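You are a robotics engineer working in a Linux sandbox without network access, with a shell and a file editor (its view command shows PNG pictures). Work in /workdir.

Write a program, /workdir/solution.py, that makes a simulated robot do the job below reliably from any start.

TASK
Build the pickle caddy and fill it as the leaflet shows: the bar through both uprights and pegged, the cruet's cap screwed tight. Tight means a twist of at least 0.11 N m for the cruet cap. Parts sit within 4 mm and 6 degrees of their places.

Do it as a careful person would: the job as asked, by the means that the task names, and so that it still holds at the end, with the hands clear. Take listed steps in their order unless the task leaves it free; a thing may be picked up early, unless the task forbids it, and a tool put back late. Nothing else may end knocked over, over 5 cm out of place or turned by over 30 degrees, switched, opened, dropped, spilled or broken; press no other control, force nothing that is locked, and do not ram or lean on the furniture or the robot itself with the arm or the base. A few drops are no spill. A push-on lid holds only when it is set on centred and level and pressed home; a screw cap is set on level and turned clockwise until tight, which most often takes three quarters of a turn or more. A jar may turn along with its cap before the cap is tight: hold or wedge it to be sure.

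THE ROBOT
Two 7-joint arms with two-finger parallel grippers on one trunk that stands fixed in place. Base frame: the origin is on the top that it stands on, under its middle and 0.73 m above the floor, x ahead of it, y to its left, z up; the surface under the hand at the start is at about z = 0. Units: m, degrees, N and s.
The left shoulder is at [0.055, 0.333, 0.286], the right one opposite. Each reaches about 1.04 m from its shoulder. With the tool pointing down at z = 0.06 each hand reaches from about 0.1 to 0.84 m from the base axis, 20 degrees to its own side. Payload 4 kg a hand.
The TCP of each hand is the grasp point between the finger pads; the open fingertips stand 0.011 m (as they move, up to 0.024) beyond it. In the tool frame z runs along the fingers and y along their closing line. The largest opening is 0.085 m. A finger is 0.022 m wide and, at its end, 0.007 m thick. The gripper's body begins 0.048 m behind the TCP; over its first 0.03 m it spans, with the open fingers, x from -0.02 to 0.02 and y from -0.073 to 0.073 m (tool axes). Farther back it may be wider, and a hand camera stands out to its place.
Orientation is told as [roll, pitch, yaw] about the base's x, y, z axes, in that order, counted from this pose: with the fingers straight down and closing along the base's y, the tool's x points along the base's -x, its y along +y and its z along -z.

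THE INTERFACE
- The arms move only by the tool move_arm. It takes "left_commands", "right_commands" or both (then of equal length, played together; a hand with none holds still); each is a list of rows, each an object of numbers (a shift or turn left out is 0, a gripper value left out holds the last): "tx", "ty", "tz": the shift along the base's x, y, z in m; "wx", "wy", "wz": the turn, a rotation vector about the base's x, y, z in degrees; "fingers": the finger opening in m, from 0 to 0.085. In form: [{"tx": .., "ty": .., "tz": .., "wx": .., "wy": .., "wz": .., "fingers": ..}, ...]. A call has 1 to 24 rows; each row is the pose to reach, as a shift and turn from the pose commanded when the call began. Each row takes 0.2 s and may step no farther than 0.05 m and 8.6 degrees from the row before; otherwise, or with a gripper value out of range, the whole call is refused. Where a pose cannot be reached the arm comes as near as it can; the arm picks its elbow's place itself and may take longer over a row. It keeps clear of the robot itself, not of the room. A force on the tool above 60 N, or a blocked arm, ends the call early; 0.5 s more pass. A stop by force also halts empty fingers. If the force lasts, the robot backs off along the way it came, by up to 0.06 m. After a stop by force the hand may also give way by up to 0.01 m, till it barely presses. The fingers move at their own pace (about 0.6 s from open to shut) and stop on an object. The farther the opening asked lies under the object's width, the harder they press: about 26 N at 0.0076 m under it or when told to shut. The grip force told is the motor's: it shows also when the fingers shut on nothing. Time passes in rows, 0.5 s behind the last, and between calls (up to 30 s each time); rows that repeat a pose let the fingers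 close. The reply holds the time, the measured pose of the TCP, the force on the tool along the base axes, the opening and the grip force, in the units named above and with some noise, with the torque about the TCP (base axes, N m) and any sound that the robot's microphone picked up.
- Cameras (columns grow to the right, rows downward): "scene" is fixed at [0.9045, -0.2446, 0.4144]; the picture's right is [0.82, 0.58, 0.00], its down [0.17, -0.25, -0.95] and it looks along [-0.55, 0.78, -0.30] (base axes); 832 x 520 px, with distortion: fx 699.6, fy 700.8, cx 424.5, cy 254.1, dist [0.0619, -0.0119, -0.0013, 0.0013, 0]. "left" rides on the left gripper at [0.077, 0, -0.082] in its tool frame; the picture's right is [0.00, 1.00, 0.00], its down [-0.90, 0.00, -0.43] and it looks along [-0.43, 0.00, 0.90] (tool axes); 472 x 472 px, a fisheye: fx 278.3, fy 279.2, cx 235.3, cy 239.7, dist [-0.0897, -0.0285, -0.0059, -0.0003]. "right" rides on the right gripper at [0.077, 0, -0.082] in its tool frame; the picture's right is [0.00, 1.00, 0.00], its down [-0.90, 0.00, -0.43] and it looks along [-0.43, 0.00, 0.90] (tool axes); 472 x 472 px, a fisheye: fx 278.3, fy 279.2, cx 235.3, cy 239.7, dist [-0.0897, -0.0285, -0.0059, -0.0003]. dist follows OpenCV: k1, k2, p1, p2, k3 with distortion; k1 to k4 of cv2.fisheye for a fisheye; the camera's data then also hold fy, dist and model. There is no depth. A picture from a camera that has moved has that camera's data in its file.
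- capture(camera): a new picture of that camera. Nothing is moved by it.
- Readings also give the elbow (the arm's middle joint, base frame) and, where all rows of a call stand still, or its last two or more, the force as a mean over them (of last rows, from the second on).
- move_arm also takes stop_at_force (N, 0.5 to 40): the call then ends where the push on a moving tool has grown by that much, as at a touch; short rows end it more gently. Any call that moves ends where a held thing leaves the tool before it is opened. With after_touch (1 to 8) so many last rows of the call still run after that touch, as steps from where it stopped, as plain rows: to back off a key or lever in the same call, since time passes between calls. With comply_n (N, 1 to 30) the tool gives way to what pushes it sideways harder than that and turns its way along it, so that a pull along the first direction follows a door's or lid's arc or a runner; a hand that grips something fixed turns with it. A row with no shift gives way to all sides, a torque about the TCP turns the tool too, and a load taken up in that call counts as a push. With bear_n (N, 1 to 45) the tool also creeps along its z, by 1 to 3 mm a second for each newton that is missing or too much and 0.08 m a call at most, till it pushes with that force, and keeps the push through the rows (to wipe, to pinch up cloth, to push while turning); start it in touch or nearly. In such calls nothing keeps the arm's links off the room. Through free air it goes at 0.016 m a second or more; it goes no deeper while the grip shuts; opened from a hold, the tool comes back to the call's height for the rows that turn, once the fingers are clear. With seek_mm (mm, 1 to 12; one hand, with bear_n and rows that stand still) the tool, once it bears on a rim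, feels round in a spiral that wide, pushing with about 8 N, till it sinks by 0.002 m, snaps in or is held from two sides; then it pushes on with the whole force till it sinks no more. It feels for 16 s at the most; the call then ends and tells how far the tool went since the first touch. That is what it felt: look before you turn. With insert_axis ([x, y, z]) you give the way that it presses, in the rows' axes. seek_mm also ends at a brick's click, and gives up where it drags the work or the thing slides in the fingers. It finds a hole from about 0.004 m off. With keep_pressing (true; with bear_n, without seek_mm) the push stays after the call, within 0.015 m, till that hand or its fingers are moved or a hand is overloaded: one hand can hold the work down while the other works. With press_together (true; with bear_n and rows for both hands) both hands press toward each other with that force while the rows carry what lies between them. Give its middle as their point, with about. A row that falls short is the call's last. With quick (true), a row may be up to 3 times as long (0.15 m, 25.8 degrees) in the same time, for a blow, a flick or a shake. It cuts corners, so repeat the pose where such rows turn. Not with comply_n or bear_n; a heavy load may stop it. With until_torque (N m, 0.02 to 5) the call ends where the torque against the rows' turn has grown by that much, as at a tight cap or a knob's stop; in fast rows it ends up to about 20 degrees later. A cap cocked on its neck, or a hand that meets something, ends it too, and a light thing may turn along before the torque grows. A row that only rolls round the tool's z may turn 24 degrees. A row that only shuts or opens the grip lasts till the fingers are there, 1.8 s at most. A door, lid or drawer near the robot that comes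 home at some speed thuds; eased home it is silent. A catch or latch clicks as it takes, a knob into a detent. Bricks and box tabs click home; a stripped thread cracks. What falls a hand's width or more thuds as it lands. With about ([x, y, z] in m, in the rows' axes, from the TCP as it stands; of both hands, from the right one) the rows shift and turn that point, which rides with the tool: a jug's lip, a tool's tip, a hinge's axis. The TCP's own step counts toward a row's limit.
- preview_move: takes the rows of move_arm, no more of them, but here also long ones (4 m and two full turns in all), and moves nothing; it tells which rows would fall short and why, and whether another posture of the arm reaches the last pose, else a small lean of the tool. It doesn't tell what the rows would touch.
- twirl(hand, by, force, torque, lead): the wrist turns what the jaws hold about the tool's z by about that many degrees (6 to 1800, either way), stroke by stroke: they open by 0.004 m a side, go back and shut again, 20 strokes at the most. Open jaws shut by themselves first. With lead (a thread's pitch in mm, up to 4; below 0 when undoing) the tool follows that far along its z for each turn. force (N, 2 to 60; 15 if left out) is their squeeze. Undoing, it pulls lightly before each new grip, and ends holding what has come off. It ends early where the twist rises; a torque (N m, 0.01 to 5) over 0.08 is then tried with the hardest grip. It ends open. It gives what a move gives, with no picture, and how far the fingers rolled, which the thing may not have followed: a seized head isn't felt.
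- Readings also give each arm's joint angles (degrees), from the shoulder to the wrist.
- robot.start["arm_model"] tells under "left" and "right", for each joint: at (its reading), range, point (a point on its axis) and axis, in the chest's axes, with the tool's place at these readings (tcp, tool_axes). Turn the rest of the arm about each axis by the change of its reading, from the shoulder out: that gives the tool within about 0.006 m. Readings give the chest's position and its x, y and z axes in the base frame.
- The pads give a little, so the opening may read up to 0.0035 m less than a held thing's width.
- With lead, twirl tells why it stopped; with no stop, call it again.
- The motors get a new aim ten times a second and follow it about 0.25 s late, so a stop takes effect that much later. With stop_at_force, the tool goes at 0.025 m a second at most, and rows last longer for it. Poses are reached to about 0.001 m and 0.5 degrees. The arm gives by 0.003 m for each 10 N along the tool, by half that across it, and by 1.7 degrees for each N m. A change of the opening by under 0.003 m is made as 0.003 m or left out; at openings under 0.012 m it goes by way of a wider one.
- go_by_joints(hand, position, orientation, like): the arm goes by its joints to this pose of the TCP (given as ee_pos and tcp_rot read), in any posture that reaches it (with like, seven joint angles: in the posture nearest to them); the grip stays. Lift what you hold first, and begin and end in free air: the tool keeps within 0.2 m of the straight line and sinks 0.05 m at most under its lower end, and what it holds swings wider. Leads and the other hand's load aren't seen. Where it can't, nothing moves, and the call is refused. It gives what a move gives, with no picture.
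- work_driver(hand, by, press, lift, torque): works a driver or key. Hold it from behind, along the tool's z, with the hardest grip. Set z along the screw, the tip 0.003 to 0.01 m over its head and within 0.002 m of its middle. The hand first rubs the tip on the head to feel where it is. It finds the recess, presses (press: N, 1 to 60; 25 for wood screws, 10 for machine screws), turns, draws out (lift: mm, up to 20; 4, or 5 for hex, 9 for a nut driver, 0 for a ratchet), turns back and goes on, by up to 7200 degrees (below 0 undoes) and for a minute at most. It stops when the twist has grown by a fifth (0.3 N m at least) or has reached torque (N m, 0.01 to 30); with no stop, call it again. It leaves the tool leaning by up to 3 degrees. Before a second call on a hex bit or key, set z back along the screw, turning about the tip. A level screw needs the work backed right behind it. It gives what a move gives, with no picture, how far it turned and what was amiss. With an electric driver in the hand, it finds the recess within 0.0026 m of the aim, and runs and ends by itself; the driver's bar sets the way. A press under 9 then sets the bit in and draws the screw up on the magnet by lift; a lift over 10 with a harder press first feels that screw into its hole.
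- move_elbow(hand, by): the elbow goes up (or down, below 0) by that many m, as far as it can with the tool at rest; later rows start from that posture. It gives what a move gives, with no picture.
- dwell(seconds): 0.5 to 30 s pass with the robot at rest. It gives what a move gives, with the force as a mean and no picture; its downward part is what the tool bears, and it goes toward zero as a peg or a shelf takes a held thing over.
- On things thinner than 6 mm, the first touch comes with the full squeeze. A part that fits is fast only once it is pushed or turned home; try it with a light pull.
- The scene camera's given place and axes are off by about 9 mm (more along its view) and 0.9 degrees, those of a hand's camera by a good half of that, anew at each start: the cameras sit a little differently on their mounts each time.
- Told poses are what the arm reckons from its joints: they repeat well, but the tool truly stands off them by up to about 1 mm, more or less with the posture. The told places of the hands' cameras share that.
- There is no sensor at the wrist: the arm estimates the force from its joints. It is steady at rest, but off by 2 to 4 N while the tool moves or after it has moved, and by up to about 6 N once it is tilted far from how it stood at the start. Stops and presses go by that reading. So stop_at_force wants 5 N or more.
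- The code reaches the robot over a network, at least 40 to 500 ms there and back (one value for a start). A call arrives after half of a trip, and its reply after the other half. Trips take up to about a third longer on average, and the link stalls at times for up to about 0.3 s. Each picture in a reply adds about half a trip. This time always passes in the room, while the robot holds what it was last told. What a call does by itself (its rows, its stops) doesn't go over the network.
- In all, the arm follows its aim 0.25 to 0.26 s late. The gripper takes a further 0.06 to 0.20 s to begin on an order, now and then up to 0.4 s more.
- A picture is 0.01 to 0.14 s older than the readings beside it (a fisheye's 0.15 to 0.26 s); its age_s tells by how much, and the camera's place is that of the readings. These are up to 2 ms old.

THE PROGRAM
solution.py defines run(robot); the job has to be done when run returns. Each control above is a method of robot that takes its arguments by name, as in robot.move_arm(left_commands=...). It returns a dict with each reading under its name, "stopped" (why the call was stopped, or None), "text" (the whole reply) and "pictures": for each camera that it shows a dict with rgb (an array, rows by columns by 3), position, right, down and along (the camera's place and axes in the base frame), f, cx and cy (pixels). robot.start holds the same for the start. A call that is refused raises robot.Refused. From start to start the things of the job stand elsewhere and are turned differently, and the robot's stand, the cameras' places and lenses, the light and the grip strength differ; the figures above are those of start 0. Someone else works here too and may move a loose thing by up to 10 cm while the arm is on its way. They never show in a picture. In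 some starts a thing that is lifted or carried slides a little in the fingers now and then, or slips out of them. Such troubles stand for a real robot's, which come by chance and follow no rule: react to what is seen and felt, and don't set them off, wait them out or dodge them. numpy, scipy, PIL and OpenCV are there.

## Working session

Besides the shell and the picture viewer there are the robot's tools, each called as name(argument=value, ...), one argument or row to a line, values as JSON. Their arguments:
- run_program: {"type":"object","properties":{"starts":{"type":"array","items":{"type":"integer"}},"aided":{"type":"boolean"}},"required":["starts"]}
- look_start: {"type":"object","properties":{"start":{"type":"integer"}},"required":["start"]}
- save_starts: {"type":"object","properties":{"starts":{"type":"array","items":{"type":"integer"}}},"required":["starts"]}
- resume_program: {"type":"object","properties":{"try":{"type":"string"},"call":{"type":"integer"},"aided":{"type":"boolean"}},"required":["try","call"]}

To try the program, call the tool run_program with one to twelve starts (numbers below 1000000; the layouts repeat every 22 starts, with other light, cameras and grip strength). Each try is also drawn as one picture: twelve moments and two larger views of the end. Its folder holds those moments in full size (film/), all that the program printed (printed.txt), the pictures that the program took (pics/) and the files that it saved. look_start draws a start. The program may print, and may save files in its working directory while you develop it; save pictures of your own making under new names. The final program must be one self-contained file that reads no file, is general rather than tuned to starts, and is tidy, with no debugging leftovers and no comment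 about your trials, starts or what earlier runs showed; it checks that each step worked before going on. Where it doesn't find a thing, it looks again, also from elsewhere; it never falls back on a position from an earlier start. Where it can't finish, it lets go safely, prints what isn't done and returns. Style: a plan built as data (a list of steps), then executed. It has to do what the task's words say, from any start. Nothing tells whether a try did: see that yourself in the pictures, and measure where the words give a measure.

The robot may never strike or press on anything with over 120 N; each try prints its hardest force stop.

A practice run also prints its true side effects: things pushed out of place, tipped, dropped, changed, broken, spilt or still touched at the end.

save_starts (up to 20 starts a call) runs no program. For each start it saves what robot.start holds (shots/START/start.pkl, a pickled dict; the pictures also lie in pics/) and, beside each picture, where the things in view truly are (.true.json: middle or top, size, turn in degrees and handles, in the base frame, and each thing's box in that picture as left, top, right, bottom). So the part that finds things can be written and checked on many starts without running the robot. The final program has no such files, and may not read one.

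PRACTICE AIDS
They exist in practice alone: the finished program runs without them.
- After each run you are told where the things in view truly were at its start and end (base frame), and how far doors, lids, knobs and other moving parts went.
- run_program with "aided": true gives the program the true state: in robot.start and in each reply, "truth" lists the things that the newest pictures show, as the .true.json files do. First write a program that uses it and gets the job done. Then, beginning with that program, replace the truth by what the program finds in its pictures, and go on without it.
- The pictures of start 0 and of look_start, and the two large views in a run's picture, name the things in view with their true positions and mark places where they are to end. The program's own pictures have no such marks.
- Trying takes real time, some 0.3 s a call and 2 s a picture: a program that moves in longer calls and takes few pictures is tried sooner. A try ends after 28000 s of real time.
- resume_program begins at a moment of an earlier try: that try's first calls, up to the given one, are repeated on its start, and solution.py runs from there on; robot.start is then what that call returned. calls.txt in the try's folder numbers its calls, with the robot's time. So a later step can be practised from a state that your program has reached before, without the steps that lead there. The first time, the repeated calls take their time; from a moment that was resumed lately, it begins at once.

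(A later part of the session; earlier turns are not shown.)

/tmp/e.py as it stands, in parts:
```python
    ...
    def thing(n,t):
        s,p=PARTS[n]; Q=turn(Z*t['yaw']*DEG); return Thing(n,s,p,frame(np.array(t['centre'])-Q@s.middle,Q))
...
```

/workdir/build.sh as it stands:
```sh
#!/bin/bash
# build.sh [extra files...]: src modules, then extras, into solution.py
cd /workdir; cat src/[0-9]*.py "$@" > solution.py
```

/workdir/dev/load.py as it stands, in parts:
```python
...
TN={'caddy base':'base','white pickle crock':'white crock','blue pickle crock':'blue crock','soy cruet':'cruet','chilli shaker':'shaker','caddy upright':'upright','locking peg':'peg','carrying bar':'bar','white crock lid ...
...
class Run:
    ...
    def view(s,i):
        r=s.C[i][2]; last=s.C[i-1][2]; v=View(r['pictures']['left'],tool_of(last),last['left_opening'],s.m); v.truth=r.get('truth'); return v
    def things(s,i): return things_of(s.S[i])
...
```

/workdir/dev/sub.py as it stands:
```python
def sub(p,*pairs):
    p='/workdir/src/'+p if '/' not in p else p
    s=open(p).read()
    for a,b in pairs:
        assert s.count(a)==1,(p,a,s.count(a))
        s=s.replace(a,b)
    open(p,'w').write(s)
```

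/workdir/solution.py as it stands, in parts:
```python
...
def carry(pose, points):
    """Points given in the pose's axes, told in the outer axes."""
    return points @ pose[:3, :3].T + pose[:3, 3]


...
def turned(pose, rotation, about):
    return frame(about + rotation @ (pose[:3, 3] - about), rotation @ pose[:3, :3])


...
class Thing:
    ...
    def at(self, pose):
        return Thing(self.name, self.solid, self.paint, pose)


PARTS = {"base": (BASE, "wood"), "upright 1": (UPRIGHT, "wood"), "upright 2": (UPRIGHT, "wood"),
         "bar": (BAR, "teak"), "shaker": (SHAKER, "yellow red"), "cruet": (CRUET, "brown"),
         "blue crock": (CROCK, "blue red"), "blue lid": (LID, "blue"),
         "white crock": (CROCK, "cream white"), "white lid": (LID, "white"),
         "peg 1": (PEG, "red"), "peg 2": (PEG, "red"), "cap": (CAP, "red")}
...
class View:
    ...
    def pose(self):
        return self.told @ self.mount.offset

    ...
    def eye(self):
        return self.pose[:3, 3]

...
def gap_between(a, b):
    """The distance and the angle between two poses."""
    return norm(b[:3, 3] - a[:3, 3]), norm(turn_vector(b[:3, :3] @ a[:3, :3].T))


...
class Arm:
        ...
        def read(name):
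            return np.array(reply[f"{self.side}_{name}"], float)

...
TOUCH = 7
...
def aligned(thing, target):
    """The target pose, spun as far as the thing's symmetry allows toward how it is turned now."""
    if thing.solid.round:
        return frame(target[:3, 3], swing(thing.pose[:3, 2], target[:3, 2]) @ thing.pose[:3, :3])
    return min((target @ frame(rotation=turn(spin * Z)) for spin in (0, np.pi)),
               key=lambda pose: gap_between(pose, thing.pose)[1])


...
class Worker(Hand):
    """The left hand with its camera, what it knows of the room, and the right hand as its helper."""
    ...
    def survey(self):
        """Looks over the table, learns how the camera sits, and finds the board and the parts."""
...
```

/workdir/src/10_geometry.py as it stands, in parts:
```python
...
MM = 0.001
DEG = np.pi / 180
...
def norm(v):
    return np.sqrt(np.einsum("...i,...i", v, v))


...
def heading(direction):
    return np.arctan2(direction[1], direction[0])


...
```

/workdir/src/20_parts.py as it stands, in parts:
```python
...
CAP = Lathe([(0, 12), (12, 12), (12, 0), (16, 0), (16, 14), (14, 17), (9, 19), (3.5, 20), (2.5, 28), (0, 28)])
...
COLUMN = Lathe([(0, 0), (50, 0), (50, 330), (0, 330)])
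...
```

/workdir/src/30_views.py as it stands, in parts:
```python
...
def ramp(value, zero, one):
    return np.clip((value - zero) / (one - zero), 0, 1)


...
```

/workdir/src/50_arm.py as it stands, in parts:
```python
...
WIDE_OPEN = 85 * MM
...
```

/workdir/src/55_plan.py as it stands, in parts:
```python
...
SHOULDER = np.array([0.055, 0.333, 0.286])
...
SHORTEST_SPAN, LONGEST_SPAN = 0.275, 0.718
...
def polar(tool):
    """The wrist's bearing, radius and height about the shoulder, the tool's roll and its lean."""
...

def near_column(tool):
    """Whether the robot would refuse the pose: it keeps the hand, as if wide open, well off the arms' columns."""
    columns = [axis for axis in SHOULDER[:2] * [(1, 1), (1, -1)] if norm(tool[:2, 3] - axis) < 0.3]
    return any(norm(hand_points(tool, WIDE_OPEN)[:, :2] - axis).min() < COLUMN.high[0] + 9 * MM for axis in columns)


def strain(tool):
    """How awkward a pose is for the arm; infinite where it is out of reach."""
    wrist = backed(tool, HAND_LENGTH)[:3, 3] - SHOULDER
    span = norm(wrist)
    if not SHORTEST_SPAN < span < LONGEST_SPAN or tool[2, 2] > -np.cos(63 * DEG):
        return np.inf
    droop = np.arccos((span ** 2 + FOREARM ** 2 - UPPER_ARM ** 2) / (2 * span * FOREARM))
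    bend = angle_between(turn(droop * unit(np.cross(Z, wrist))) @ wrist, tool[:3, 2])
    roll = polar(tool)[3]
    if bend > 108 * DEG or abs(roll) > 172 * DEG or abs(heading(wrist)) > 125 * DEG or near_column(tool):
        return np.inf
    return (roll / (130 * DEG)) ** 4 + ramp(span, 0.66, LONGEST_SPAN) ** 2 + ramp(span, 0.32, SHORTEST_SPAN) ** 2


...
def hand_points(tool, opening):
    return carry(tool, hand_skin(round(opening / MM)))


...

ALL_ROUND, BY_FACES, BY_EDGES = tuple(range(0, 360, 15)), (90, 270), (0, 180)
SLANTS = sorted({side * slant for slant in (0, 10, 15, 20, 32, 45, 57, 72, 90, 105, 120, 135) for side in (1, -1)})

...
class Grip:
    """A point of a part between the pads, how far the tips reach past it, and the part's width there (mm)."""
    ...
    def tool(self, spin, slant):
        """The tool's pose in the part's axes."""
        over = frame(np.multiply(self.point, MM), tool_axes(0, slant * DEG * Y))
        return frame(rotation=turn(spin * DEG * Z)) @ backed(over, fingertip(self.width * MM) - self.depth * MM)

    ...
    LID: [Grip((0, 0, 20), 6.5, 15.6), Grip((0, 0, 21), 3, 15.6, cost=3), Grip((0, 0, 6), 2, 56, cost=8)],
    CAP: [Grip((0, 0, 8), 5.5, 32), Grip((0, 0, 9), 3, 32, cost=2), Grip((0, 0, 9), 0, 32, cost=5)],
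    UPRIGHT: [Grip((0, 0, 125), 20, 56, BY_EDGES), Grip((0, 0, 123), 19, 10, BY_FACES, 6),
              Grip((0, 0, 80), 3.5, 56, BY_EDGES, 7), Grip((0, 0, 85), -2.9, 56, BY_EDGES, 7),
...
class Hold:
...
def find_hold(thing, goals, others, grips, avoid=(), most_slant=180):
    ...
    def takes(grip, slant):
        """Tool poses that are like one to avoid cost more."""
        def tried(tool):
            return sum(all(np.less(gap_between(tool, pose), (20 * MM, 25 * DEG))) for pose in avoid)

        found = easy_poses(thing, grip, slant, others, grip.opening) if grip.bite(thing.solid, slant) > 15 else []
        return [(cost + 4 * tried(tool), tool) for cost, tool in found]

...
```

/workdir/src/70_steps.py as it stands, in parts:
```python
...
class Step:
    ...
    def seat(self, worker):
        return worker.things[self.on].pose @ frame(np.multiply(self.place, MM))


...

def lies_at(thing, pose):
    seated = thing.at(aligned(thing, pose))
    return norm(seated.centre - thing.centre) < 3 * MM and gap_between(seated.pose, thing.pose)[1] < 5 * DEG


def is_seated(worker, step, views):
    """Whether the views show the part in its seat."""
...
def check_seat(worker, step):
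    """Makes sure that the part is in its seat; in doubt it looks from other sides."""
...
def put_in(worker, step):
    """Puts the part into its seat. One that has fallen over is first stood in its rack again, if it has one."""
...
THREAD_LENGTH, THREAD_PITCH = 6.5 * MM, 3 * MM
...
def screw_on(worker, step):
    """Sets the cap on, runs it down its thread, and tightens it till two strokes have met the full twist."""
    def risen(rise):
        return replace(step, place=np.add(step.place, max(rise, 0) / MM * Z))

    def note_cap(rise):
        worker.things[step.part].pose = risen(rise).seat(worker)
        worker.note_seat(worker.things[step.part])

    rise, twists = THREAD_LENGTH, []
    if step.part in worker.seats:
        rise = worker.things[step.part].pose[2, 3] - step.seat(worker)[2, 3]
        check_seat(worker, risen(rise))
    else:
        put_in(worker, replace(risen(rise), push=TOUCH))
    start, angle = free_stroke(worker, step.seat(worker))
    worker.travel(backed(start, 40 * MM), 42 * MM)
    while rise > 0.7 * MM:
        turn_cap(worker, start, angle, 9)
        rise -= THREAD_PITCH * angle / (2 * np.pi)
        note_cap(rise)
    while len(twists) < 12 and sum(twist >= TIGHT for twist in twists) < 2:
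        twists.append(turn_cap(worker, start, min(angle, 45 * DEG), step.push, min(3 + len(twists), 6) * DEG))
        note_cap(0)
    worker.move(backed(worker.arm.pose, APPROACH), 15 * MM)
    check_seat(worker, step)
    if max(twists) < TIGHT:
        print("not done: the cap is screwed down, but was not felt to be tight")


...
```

```bash
cd /workdir/dev; export OMP_NUM_THREADS=1 OPENBLAS_NUM_THREADS=1; python3 - <<'E'
from sub import sub
sub('55_plan.py',('''def near_column(tool):
    """Whether the robot would refuse the pose: it keeps the hand, as if wide open, well off the arms' columns."""
    columns = [axis for axis in SHOULDER[:2] * [(1, 1), (1, -1)] if norm(tool[:2, 3] - axis) < 0.3]
    return any(norm(hand_points(tool, WIDE_OPEN)[:, :2] - axis).min() < COLUMN.high[0] + 9 * MM for axis in columns)
''','''def column_gap(tool):
    """How near the hand comes to an arm's column. The robot keeps it off them as if it were wide open."""
    near = [axis for axis in SHOULDER[:2] * [(1, 1), (1, -1)] if norm(tool[:2, 3] - axis) < 0.3]
    return min((norm(hand_points(tool, WIDE_OPEN)[:, :2] - axis).min() for axis in near), default=1) - COLUMN.high[0]
'''),('''    roll = polar(tool)[3]
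    if bend > 108 * DEG or abs(roll) > 172 * DEG or abs(heading(wrist)) > 125 * DEG or near_column(tool):
        return np.inf
    return (roll / (130 * DEG)) ** 4 + ramp(span, 0.66, LONGEST_SPAN) ** 2 + ramp(span, 0.32, SHORTEST_SPAN) ** 2
''','''    roll, gap = polar(tool)[3], column_gap(tool)
    if bend > 108 * DEG or abs(roll) > 172 * DEG or abs(heading(wrist)) > 125 * DEG or gap < 8 * MM:
        return np.inf
    stretch = ramp(span, 0.66, LONGEST_SPAN) + ramp(span, 0.32, SHORTEST_SPAN)
    return (roll / (130 * DEG)) ** 4 + stretch ** 2 + 3 * ramp(gap, 15 * MM, 8 * MM)
'''),('''ALL_ROUND, BY_FACES, BY_EDGES = tuple(range(0, 360, 15)), (90, 270), (0, 180)
''','''ALL_ROUND, FINELY_ROUND = tuple(range(0, 360, 15)), tuple(range(0, 360, 5))
BY_FACES, BY_EDGES = (90, 270), (0, 180)
'''),('''    CAP: [Grip((0, 0, 8), 5.5, 32), Grip((0, 0, 9), 3, 32, cost=2), Grip((0, 0, 9), 0, 32, cost=5)],
''','''    CAP: [Grip((0, 0, 8), 5.5, 32), Grip((0, 0, 9), 3, 32, FINELY_ROUND, 2), Grip((0, 0, 9), 0, 32, FINELY_ROUND, 5)],
'''),('''cost + 4 * tried(tool), tool''','''cost + 4 * tried(tool) ** 2, tool'''))
E
(python3 t11.py 028_start47 028_start51 028_start40 027_start25 > /tmp/a.txt & python3 t11.py 028_start55 027_start34 028_start39 024_start12 >/tmp/b.txt; wait; cat /tmp/a.txt /tmp/b.txt)
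```

```text
028_start47 [152. 352.  14.] 0 axis [-0. -0.  1.]
   helper cost 10.8 (0, 0, 9) 3 tcp [157. 352.  29.] wrist [237. 350. 327.] roll -76 col 19 bite 123 goal tilt 0 4.8s
   helper cost 10.8 (0, 0, 9) 3 tcp [157. 352.  29.] wrist [237. 349. 327.] roll -77 col 19 bite 123 goal tilt 0 4.3s
   helper cost 10.9 (0, 0, 9) 3 tcp [157. 352.  29.] wrist [237. 348. 327.] roll -78 col 19 bite 123 goal tilt 0 4.4s
   helper cost 10.7 (0, 0, 9) 3 tcp [157. 352.  29.] wrist [237. 352. 327.] roll -75 col 20 bite 123 goal tilt 0 4.7s
   left none 4.0s
028_start51 [152. 298.  14.] 0 axis [-0.  0.  1.]
   helper cost 9.4 (0, 0, 9) 3 tcp [156. 297.  29.] wrist [210. 295. 334.] roll -79 col 13 bite 123 goal tilt 0 6.2s
   helper cost 9.6 (0, 0, 9) 3 tcp [156. 297.  29.] wrist [210. 294. 334.] roll -80 col 13 bite 123 goal tilt 0 6.3s
   helper cost 9.4 (0, 0, 9) 3 tcp [156. 298.  29.] wrist [210. 298. 334.] roll -76 col 12 bite 123 goal tilt 0 6.3s
   helper cost 9.3 (0, 0, 9) 3 tcp [156. 297.  29.] wrist [210. 296. 334.] roll -78 col 12 bite 123 goal tilt 0 6.2s
   left none 3.7s
028_start40 [155. 357.  19.] 34 axis [-0.56 -0.03  0.83]
   helper cost 20.7 (0, 0, 9) 0 tcp [163. 354.  38.] wrist [220. 311. 338.] roll -82 col 16 bite 89 goal tilt 0 3.5s
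   helper cost 20.6 (0, 0, 9) 0 tcp [163. 354.  38.] wrist [220. 307. 338.] roll -83 col 15 bite 89 goal tilt 0 3.6s
   helper cost 20.5 (0, 0, 9) 0 tcp [162. 354.  38.] wrist [219. 303. 337.] roll -84 col 15 bite 89 goal tilt 0 3.5s
   helper cost 20.7 (0, 0, 9) 0 tcp [162. 353.  38.] wrist [217. 295. 336.] roll -85 col 14 bite 89 goal tilt 0 3.8s
   left none 3.2s
027_start25 [152. 352.  14.] 0 axis [-0.  0.  1.]
   helper cost 11.7 (0, 0, 9) 3 tcp [157. 352.  29.] wrist [237. 348. 327.] roll -78 col 19 bite 123 goal tilt 0 4.5s
   helper cost 11.9 (0, 0, 9) 3 tcp [157. 352.  29.] wrist [237. 347. 327.] roll -79 col 18 bite 123 goal tilt 0 4.5s
   helper cost 12.2 (0, 0, 9) 3 tcp [156. 352.  29.] wrist [209. 352. 334.] roll -77 col 10 bite 123 goal tilt 0 3.9s
   helper cost 11.6 (0, 0, 9) 3 tcp [157. 352.  29.] wrist [237. 350. 327.] roll -77 col 19 bite 123 goal tilt 0 4.4s
   left none 4.1s
028_start55 [164. 355.  20.] 41 axis [-0.65 -0.03  0.76]
   helper cost 17.8 (0, 0, 9) 0 tcp [169. 355.  40.] wrist [192. 345. 348.] roll -78 col 14 bite 89 goal tilt 0 4.2s
   helper cost 17.8 (0, 0, 9) 0 tcp [169. 354.  40.] wrist [192. 341. 348.] roll -79 col 14 bite 89 goal tilt 0 4.2s
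   helper cost 17.8 (0, 0, 9) 0 tcp [169. 354.  40.] wrist [191. 337. 347.] roll -80 col 14 bite 89 goal tilt 0 3.6s
   helper cost 17.8 (0, 0, 9) 0 tcp [169. 355.  40.] wrist [192. 349. 348.] roll -78 col 14 bite 89 goal tilt 0 3.9s
   left cost 36.1 (0, 0, 9) 0 tcp [177. 366.  35.] wrist [305. 511. 276.] roll -163 col 41 bite 95 goal tilt 25 3.9s
027_start34 [154. 344.  12.] 133 axis [ 0.09  0.73 -0.68]
   helper cost 29.5 (0, 0, 9) 0 tcp [163. 336.  37.] wrist [291. 276. 312.] roll -12 col 12 bite 118 goal tilt 90 2.1s
   helper cost 28.8 (0, 0, 9) 0 tcp [164. 335.  36.] wrist [303. 268. 304.] roll -14 col 17 bite 118 goal tilt 90 2.4s
   helper cost 28.6 (0, 0, 9) 0 tcp [164. 335.  36.] wrist [300. 270. 306.] roll -14 col 16 bite 118 goal tilt 90 2.2s
   helper cost 29.1 (0, 0, 9) 0 tcp [164. 336.  37.] wrist [294. 274. 310.] roll -13 col 13 bite 118 goal tilt 90 2.2s
   left cost 30.5 (0, 0, 9) 0 tcp [163. 355.  32.] wrist [286. 539. 247.] roll -34 col 11 bite 93 goal tilt 38 4.1s
028_start39 [179. 365.  14.] 0 axis [-0.  0.  1.]
   helper cost 9.1 (0, 0, 9) 3 tcp [183. 362.  29.] wrist [249. 317. 327.] roll 72 col 21 bite 123 goal tilt 0 5.6s
   helper cost 9.1 (0, 0, 9) 3 tcp [183. 362.  29.] wrist [249. 316. 327.] roll 71 col 21 bite 123 goal tilt 0 5.9s
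   helper cost 9.1 (0, 0, 9) 3 tcp [183. 362.  29.] wrist [248. 314. 327.] roll 70 col 21 bite 123 goal tilt 0 5.6s
   helper cost 9.1 (0, 0, 9) 3 tcp [183. 362.  29.] wrist [250. 318. 327.] roll 73 col 21 bite 123 goal tilt 0 5.9s
   left cost 12.5 (0, 0, 9) 0 tcp [191. 366.  29.] wrist [354. 385. 291.] roll 3 col 77 bite 85 goal tilt 0 8.5s
024_start12 [155. 344.  13.] 132 axis [ 0.1   0.74 -0.67]
   helper cost 27.9 (0, 0, 9) 0 tcp [164. 335.  37.] wrist [297. 265. 307.] roll -14 col 15 bite 118 goal tilt 90 2.2s
   helper cost 28.3 (0, 0, 9) 0 tcp [164. 335.  37.] wrist [294. 267. 309.] roll -14 col 14 bite 118 goal tilt 90 2.2s
   helper cost 28.6 (0, 0, 9) 0 tcp [165. 335.  36.] wrist [305. 258. 301.] roll -15 col 19 bite 118 goal tilt 90 1.9s
   helper cost 28.1 (0, 0, 9) 0 tcp [165. 335.  37.] wrist [300. 262. 305.] roll -15 col 16 bite 118 goal tilt 90 2.5s
   left cost 27.2 (0, 0, 9) 0 tcp [165. 354.  32.] wrist [302. 529. 247.] roll -35 col 14 bite 93 goal tilt 38 4.4s
```

```bash
cd /workdir; for s in 37 40; do grep -n -B14 -A8 "slipped out" runs/028_start$s/log.txt | grep -v "dwel\|capt" | cut -c1-250; echo; done; grep -h "TROUBLE" runs/02[678]_*/log.txt | sort | uniq -c | sort -rn
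```

```text
702-  #525 move 14  t887 (241.6 667.5 160.2) (0.0 -0.2 -30.2) F(0.0 -0.9 -1.9) T(0.25 0.08 -0.05) op43.7 (-27 25 47 112 -24 52 -63) 
705-LOCATE 0.66 bar (241.7 669.0 20.0) T0.0 err(-0.3 -2.0 0.0) trueT0 yawerr-0.0 sc(70 68 67) cpu0
706-TAKE bar cost2.1 grip[24, 0, 0] tilt0 roll-34>-78
707-  #528 move 9  t892 (242.4 644.8 89.3) (-0.3 -0.2 -86.7) F(-0.1 0.1 0.6) T(-0.14 0.15 0.05) op34.3 (-40 28 27 120 -21 36 -12) 
710-  #531 move 1  t895 (242.5 645.3 79.4) (-0.1 0.5 -87.1) F(-0.5 0.0 0.1) T(0.09 -0.03 0.04) op34.3 (-41 29 26 121 -22 34 -11) 
711-  #532 move 8 stop_a=8 t897 (243.7 645.1 39.4) (0.1 0.1 -87.1) F(0.7 -0.8 1.2) T(0.03 0.14 0.10) op34.3 (-45 35 21 122 -26 27 -7) 
712-  #533 move 1  t898 (243.7 645.2 39.5) (0.1 0.1 -87.1) F(0.7 -0.6 1.3) T(-0.05 0.12 0.11) op16.1 (-45 35 21 122 -26 27 -7) 
713-TAKE bar (241.9 669.2 20.0) T0.0 err(-0.1 -1.8 0.0) trueT0 yawerr-0.0 sc(84 68) cpu0
714-  #534 move 4  t900 (243.6 644.7 64.0) (0.1 0.0 -87.1) F(0.0 -0.8 -1.5) T(0.04 0.12 -0.14) op16.1 (-43 32 24 122 -24 31 -9) 
715-  #535 move 19  t902 (289.9 605.7 137.9) (0.2 0.1 -87.6) F(0.3 -0.5 -1.7) T(0.04 0.20 -0.10) op7.3 (-27 22 30 118 -16 44 -25) ['stopped in row 6 (left hand): the held thing left the tool; the commanded pose is now the measured one']
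716:!!!! TROUBLE the bar slipped out of the fingers
717-RECOVER 
718-  #536 move 3  t904 (290.1 605.6 167.7) (0.2 0.0 -87.6) F(0.3 -0.9 0.5) T(0.00 0.26 -0.06) op7.3 (-26 18 32 116 -13 49 -28) 
719-FIND_STRAYS set()
720-  #537 move 2  t906 (287.7 629.0 160.5) (0.0 -0.1 -90.0) F(0.1 -0.1 1.2) T(-0.16 -0.12 0.00) op7.3 (-30 21 31 113 -14 49 -22) 
723-  #540 move 14  t911 (288.2 629.3 160.2) (-0.2 -0.1 169.8) F(-0.3 -0.3 -0.5) T(-0.08 0.07 -0.09) op7.3 (-48 20 6 113 -3 48 66) 

704-  #530 move 6  t839 (174.7 681.2 152.6) (13.4 -12.3 -71.3) F(-0.7 0.7 2.2) T(-0.14 -0.13 -0.21) op43.5 (-64 25 31 113 -34 59 4) 
707-LOCATE 0.57 bar (214.4 664.6 20.0) T0.0 err(-0.6 -0.4 -0.0) trueT0 yawerr-0.0 sc(26 52 66 34 33 23) cpu6
708-TAKE bar cost2.2 grip[24, 0, 0] tilt0 roll-26>-84
709-  #533 move 4  t849 (214.4 640.4 89.8) (0.1 -0.1 -91.2) F(-0.8 1.6 2.3) T(-0.30 -0.18 -0.25) op34.4 (-42 27 29 123 -23 35 -1) 
712-  #536 move 1  t851 (214.2 640.3 80.3) (0.0 -0.1 -90.7) F(-2.4 0.5 2.2) T(-0.15 -0.37 -0.26) op34.4 (-43 28 28 124 -24 33 -0) 
713-  #537 move 9 stop_a=8 t853 (213.8 640.3 38.8) (0.0 -0.1 -91.1) F(-0.2 1.3 1.9) T(-0.10 -0.20 -0.08) op34.4 (-47 34 23 126 -30 26 5) 
714-  #538 move 1  t855 (213.8 640.3 38.8) (0.0 -0.1 -91.1) F(-0.3 1.4 2.3) T(-0.16 -0.17 -0.09) op16.0 (-47 34 23 126 -30 26 5) 
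715-TAKE bar (214.5 664.5 20.0) T0.0 err(-0.5 -0.5 -0.0) trueT0 yawerr0.0 sc(84 65) cpu0
716-  #539 move 4  t856 (213.8 640.8 63.1) (0.0 -0.1 -91.1) F(-0.8 -0.6 0.5) T(0.11 -0.09 -0.28) op16.0 (-45 31 26 125 -27 30 2) 
717-  #540 move 19  t858 (271.9 609.6 103.4) (0.2 0.1 -90.2) F(-0.9 1.1 -0.1) T(-0.47 -0.22 -0.20) op7.2 (-30 26 31 122 -22 37 -14) ['stopped in row 4 (left hand): the held thing left the tool; the commanded pose is now the measured one']
718:!!!! TROUBLE the bar slipped out of the fingers
719-RECOVER 
720-  #541 move 3  t859 (271.3 609.6 133.3) (0.2 0.1 -90.1) F(-0.5 -0.7 2.1) T(0.05 -0.15 -0.21) op7.2 (-27 22 34 120 -18 43 -17) 
721-FIND_STRAYS set()
722-  #542 move 3  t861 (273.1 633.7 161.6) (0.3 0.1 -90.1) F(0.1 -1.6 3.2) T(0.11 -0.23 -0.20) op7.2 (-28 21 35 114 -16 49 -18) 
725-  #545 move 14  t866 (272.6 633.9 160.7) (-0.4 -0.1 170.2) F(0.0 -1.5 2.5) T(0.02 -0.13 -0.40) op7.2 (-47 19 11 114 -4 47 70) 

     12 !!!! TROUBLE the hand was held up on its way to the cap
     10 !!!! TROUBLE the cap cannot be reached
      9 !!!! TROUBLE the peg 1 cannot be reached
      8 !!!! TROUBLE the white crock slipped out of the fingers
      7 !!!! TROUBLE the cap is not to be seen
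      6 !!!! TROUBLE the white lid slipped out of the fingers
      6 !!!! TROUBLE the upright 2 slipped out of the fingers
      6 !!!! TROUBLE the upright 2 is not to be seen
      6 !!!! TROUBLE the peg 2 is not to be seen
      6 !!!! TROUBLE the hand did not get to its goal
      5 !!!! TROUBLE the upright 1 hangs askew in the fingers
      5 !!!! TROUBLE the shaker slipped out of the fingers
      5 !!!! TROUBLE the cap slipped out of the fingers
      5 !!!! TROUBLE the bar slipped out of the fingers
      4 !!!! TROUBLE the upright 1 is not to be seen
      4 !!!! TROUBLE the peg 2 cannot be reached
      4 !!!! TROUBLE the peg 1 slipped out of the fingers
      4 !!!! TROUBLE the cap could not be set right
      4 !!!! TROUBLE the blue crock slipped out of the fingers
      4 !!!! TROUBLE the blue crock is not to be seen
      4 !!!! TROUBLE the blue crock did not go into its seat
      3 !!!! TROUBLE the white lid did not go into its seat
      3 !!!! TROUBLE the upright 1 slipped out of the fingers
      3 !!!! TROUBLE the peg 2 slipped out of the fingers
      3 !!!! TROUBLE the hand was held up on its way to the upright 1
      3 !!!! TROUBLE the blue crock could not be set right
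      2 !!!! TROUBLE the white lid is no longer where it was
      2 !!!! TROUBLE the white crock is not to be seen
      2 !!!! TROUBLE the white crock is no longer where it was
      2 !!!! TROUBLE the white crock did not go into its seat
      2 !!!! TROUBLE the white crock cannot be reached
      2 !!!! TROUBLE the upright 2 hangs askew in the fingers
      2 !!!! TROUBLE the peg 1 does not sit in its seat
      2 !!!! TROUBLE the cruet slipped out of the fingers
      2 !!!! TROUBLE the blue lid is no longer where it was
      2 !!!! TROUBLE the blue crock is no longer where it was
      1 !!!! TROUBLE the white crock could not be set right
      1 !!!! TROUBLE the peg 1 did not go into its seat
      1 !!!! TROUBLE the hand was held up on its way to the white lid
      1 !!!! TROUBLE the hand was held up on its way to the upright 2
      1 !!!! TROUBLE the fingers did not close on the white crock as they should
      1 !!!! TROUBLE the cruet is no longer where it was
      1 !!!! TROUBLE the cap is no longer where it was
      1 !!!! TROUBLE the blue lid slipped out of the fingers
      1 !!!! TROUBLE the blue lid is not to be seen
      1 !!!! TROUBLE the bar cannot be reached between the uprights
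```

```bash
cd /workdir; cat dev/drop.py | head -40; for d in runs/0{1[5-9],2[0-8]}_start*; do [ -f $d/log.txt ] || continue; rig=$(grep -c "DROP" $d/solution.py); n=$(grep -c "left the tool" $d/log.txt); [ $n -gt 0 ] && echo "$d rig=$rig" && grep -A1 "left the tool" $d/log.txt | grep -v "^--" | sed 's/F(.*op/op/; s/the commanded.*//' | cut -c1-170; done; grep -l "slide[1-9]" runs/02[3-8]*/log.txt
```

```text
# ---- dev only: let parts fall on the way, to practise the recovery
_RNG=[]; _DROPPED=set(); _DROP_P=0.33
_carry_to=Hand.carry_to
def _carry_drop(self,tool):
    R=_ROBOT[0]
    if not _RNG: _RNG.append(np.random.default_rng(int(np.asarray(R.start['pictures']['left']['rgb']).sum())))
    rng=_RNG[0]; name=self.load.name
    if self.arm.side!='left' or name in _DROPPED or rng.random()>_DROP_P: return _carry_to(self,tool)
    _DROPPED.add(name); play=self.arm.play; n=[0]
    def dropping(poses,opening=None,**o):
        n[0]+=1
        if n[0]<2: return play(poses,opening,**o)
        self.arm.play=play; k=int(rng.integers(1,len(poses)+1)); k0=max(0,k-6)
        if k0: play(poses[:k0])
        rows=line(self.arm.pose,poses[k0])+poses[k0+1:k+1]; rows+=rows[-1:]
        cmd=self.arm._commands(rows,None)
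        for r in cmd['left_commands'][-3:]: r['fingers']=min(0.085,(self.grip.width+6)*MM)
        self.arm.note(R.move_arm(**cmd)); R.say('DROP',name,'row',k,'of',len(poses),_r(self.arm.pose[:3,3]))
        self.arm.set_opening(max(0,self.grip.width-8)*MM); return False
    self.arm.play=dropping
    try: return _carry_to(self,tool)
    finally: self.arm.play=play
Hand.carry_to=_carry_drop
PLAN[7]=replace(PLAN[7],action=put_in,place=(0,0,68.5),push=TOUCH)
_FAILED=set(); _co=carry_out
def carry_out(w,step):
    needs={step.on}|({'upright 1','upright 2'} if step.part=='bar' else set())
    if needs&_FAILED or not _co(w,step,4):
        _FAILED.add(step.part); print('GAVE UP',step.part)
        if not needs&_FAILED: w.withdraw()
    return True
def review(w): return []
runs/022_start20 rig=0
  #77 move 1  t861 (470.6 933.2 87.3) (-0.3 9.9 -90.0) opped in row 1 (left hand): the held thing left the tool; 
  #78 move 1  t862 (470.6 933.1 87.1) (-0.3 9.8 -90.0) op42.4 (-44 66 31 39 -24 71 -27) 
runs/024_start10 rig=0
  #286 move 3  t444 (255.9 462.5 65.5) (0.1 -10.0 -151.1) opped in row 1 (left hand): the held thing left the tool; 
FIND_STRAYS set()
runs/024_start7 rig=0
  #378 move R 18  t789 (155.8 304.0 64.1) (0.1 -10.0 -175.9) opped in row 1 (right hand): the held thing left the tool; 
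!!!! TROUBLE the cap slipped out of the fingers
runs/026_start15 rig=0
  #242 move 20  t442 (416.2 488.3 188.4) (-0.1 0.3 -131.2) opped in row 7 (left hand): the held thing left the tool; 
!!!! TROUBLE the blue crock slipped out of the fingers
runs/026_start26 rig=0
  #74 move 17  t139 (445.8 463.1 296.4) (0.3 0.0 -89.6) opped in row 4 (left hand): the held thing left the tool; 
!!!! TROUBLE the upright 2 slipped out of the fingers
runs/028_start37 rig=0
  #535 move 19  t902 (289.9 605.7 137.9) (0.2 0.1 -87.6) opped in row 6 (left hand): the held thing left the tool; 
!!!! TROUBLE the bar slipped out of the fingers
runs/028_start40 rig=0
  #540 move 19  t858 (271.9 609.6 103.4) (0.2 0.1 -90.2) opped in row 4 (left hand): the held thing left the tool; 
!!!! TROUBLE the bar slipped out of the fingers
runs/026_start11/log.txt
runs/026_start14/log.txt
runs/026_start15/log.txt
runs/026_start19/log.txt
runs/026_start26/log.txt
runs/026_start5/log.txt
runs/027_start23/log.txt
runs/027_start28/log.txt
runs/027_start34/log.txt
runs/028_start37/log.txt
runs/028_start38/log.txt
runs/028_start43/log.txt
runs/028_start47/log.txt
runs/028_start51/log.txt
```

```bash
cd /workdir/dev; export OMP_NUM_THREADS=1 OPENBLAS_NUM_THREADS=1; python3 - <<'E'
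from sub import sub
sub('70_steps.py',('''def lies_at(thing, pose):
    seated = thing.at(aligned(thing, pose))
    return norm(seated.centre - thing.centre) < 3 * MM and gap_between(seated.pose, thing.pose)[1] < 5 * DEG
''','''def lies_at(thing, pose):
    """Whether the thing is at the pose, or a little deeper, as a cap is that has been turned."""
    seated = thing.at(aligned(thing, pose))
    offset, angle = thing.centre - seated.centre, gap_between(seated.pose, thing.pose)[1]
    return norm(offset[:2]) < 3 * MM and -9 * MM < offset[2] < 3 * MM and angle < 5 * DEG
'''),('''    rise, twists = THREAD_LENGTH, []
    if step.part in worker.seats:
        rise = worker.things[step.part].pose[2, 3] - step.seat(worker)[2, 3]
        check_seat(worker, risen(rise))
    else:
        put_in(worker, replace(risen(rise), push=TOUCH))
    start, angle''','''    def known_rise():
        return worker.things[step.part].pose[2, 3] - step.seat(worker)[2, 3]

    if step.part in worker.seats:
        check_seat(worker, risen(known_rise()))
    else:
        put_in(worker, replace(risen(THREAD_LENGTH), push=TOUCH))
    rise, twists = known_rise(), []
    start, angle'''))
E
cd ..; ./build.sh dev/trace.py; python3 -c "
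import ast;ast.parse(open('solution.py').read())"; python3 -m pyflakes solution.py 2>/dev/null | head; cd dev; cat > t23.py <<'E'
from load import *
# replays the survey on recorded pictures
for d in sorted(sum((glob.glob('/workdir/runs/'+a) for a in sys.argv[1:]),[])):
    run=os.path.basename(d); R=Run(run); R.m.offset=np.eye(4)
    V=[R.view(c) for c in R.caps[:11]]
    class N:
        def __getattr__(s,n): return lambda *a,**k:None
    w=Worker.__new__(Worker); w.mount=R.m; w.helper=N(); w.arm=N(); w.seats={}; w.load=None
    w.things={k:t for k,t in R.things(R.caps[0]).items()}
    it=iter([V[:8],V[8:]]); w.look_from=lambda tools:next(it)
    t0=time.time(); w.survey(); out=[]
    TR=[x for c in R.caps[:11] for x in R.C[c][2].get('truth') or []]
    for n in list(PARTS)+['leaflet']:
        t=w.things.get(n); c=[x for x in TR if TN.get(x['name'])==n.rstrip(' 12')]
        if not t: out.append(n+' none'); continue
        p=t.centre if n!='leaflet' else carry(t.pose,np.array([-164,0,0])*MM)
        e=min((norm(p-x['centre']) for x in c),default=0)/MM
        if e>6: out.append('%s %.0f'%(n,e))
    print(run,out,'t%.0f'%(time.time()-t0),flush=True)
E
(python3 t23.py 028_start43 028_start56 028_start41 > /tmp/a.txt & python3 t23.py 028_start37 028_start47 026_start2 >/tmp/b.txt; wait; cat /tmp/a.txt /tmp/b.txt)
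```

```text
028_start41 [] t41
028_start43 ['leaflet 10'] t42
028_start56 ['leaflet 12'] t38
026_start2 [] t39
028_start37 ['white lid 7', 'cap 9', 'leaflet 6'] t45
028_start47 [] t38
```

```bash
cd /workdir; ls; wc -l src/*.py; tail -5 solution.py; ls runs | tail -5
```

```text
build.sh
dev
lg.sh
pics
runs
shots
solution.py
src
start0
tab.py
tab2.py
   260 src/10_geometry.py
    93 src/20_parts.py
   133 src/30_views.py
   155 src/35_fit.py
   307 src/40_find.py
   109 src/50_arm.py
   224 src/55_plan.py
   132 src/58_hand.py
   356 src/60_work.py
   404 src/70_steps.py
  2173 total
def run(robot):
    robot=Rec(robot); _ROBOT.append(robot)
    try: _main(robot)
    except Exception: robot.say(_tb.format_exc()); print(_tb.format_exc()[-600:])
    if robot.w: _pk.dump((('step','end',robot.n),_state(robot.w)),robot.o); robot.o.flush()
028_start51
028_start55
028_start56
028_start57
029_start3
```

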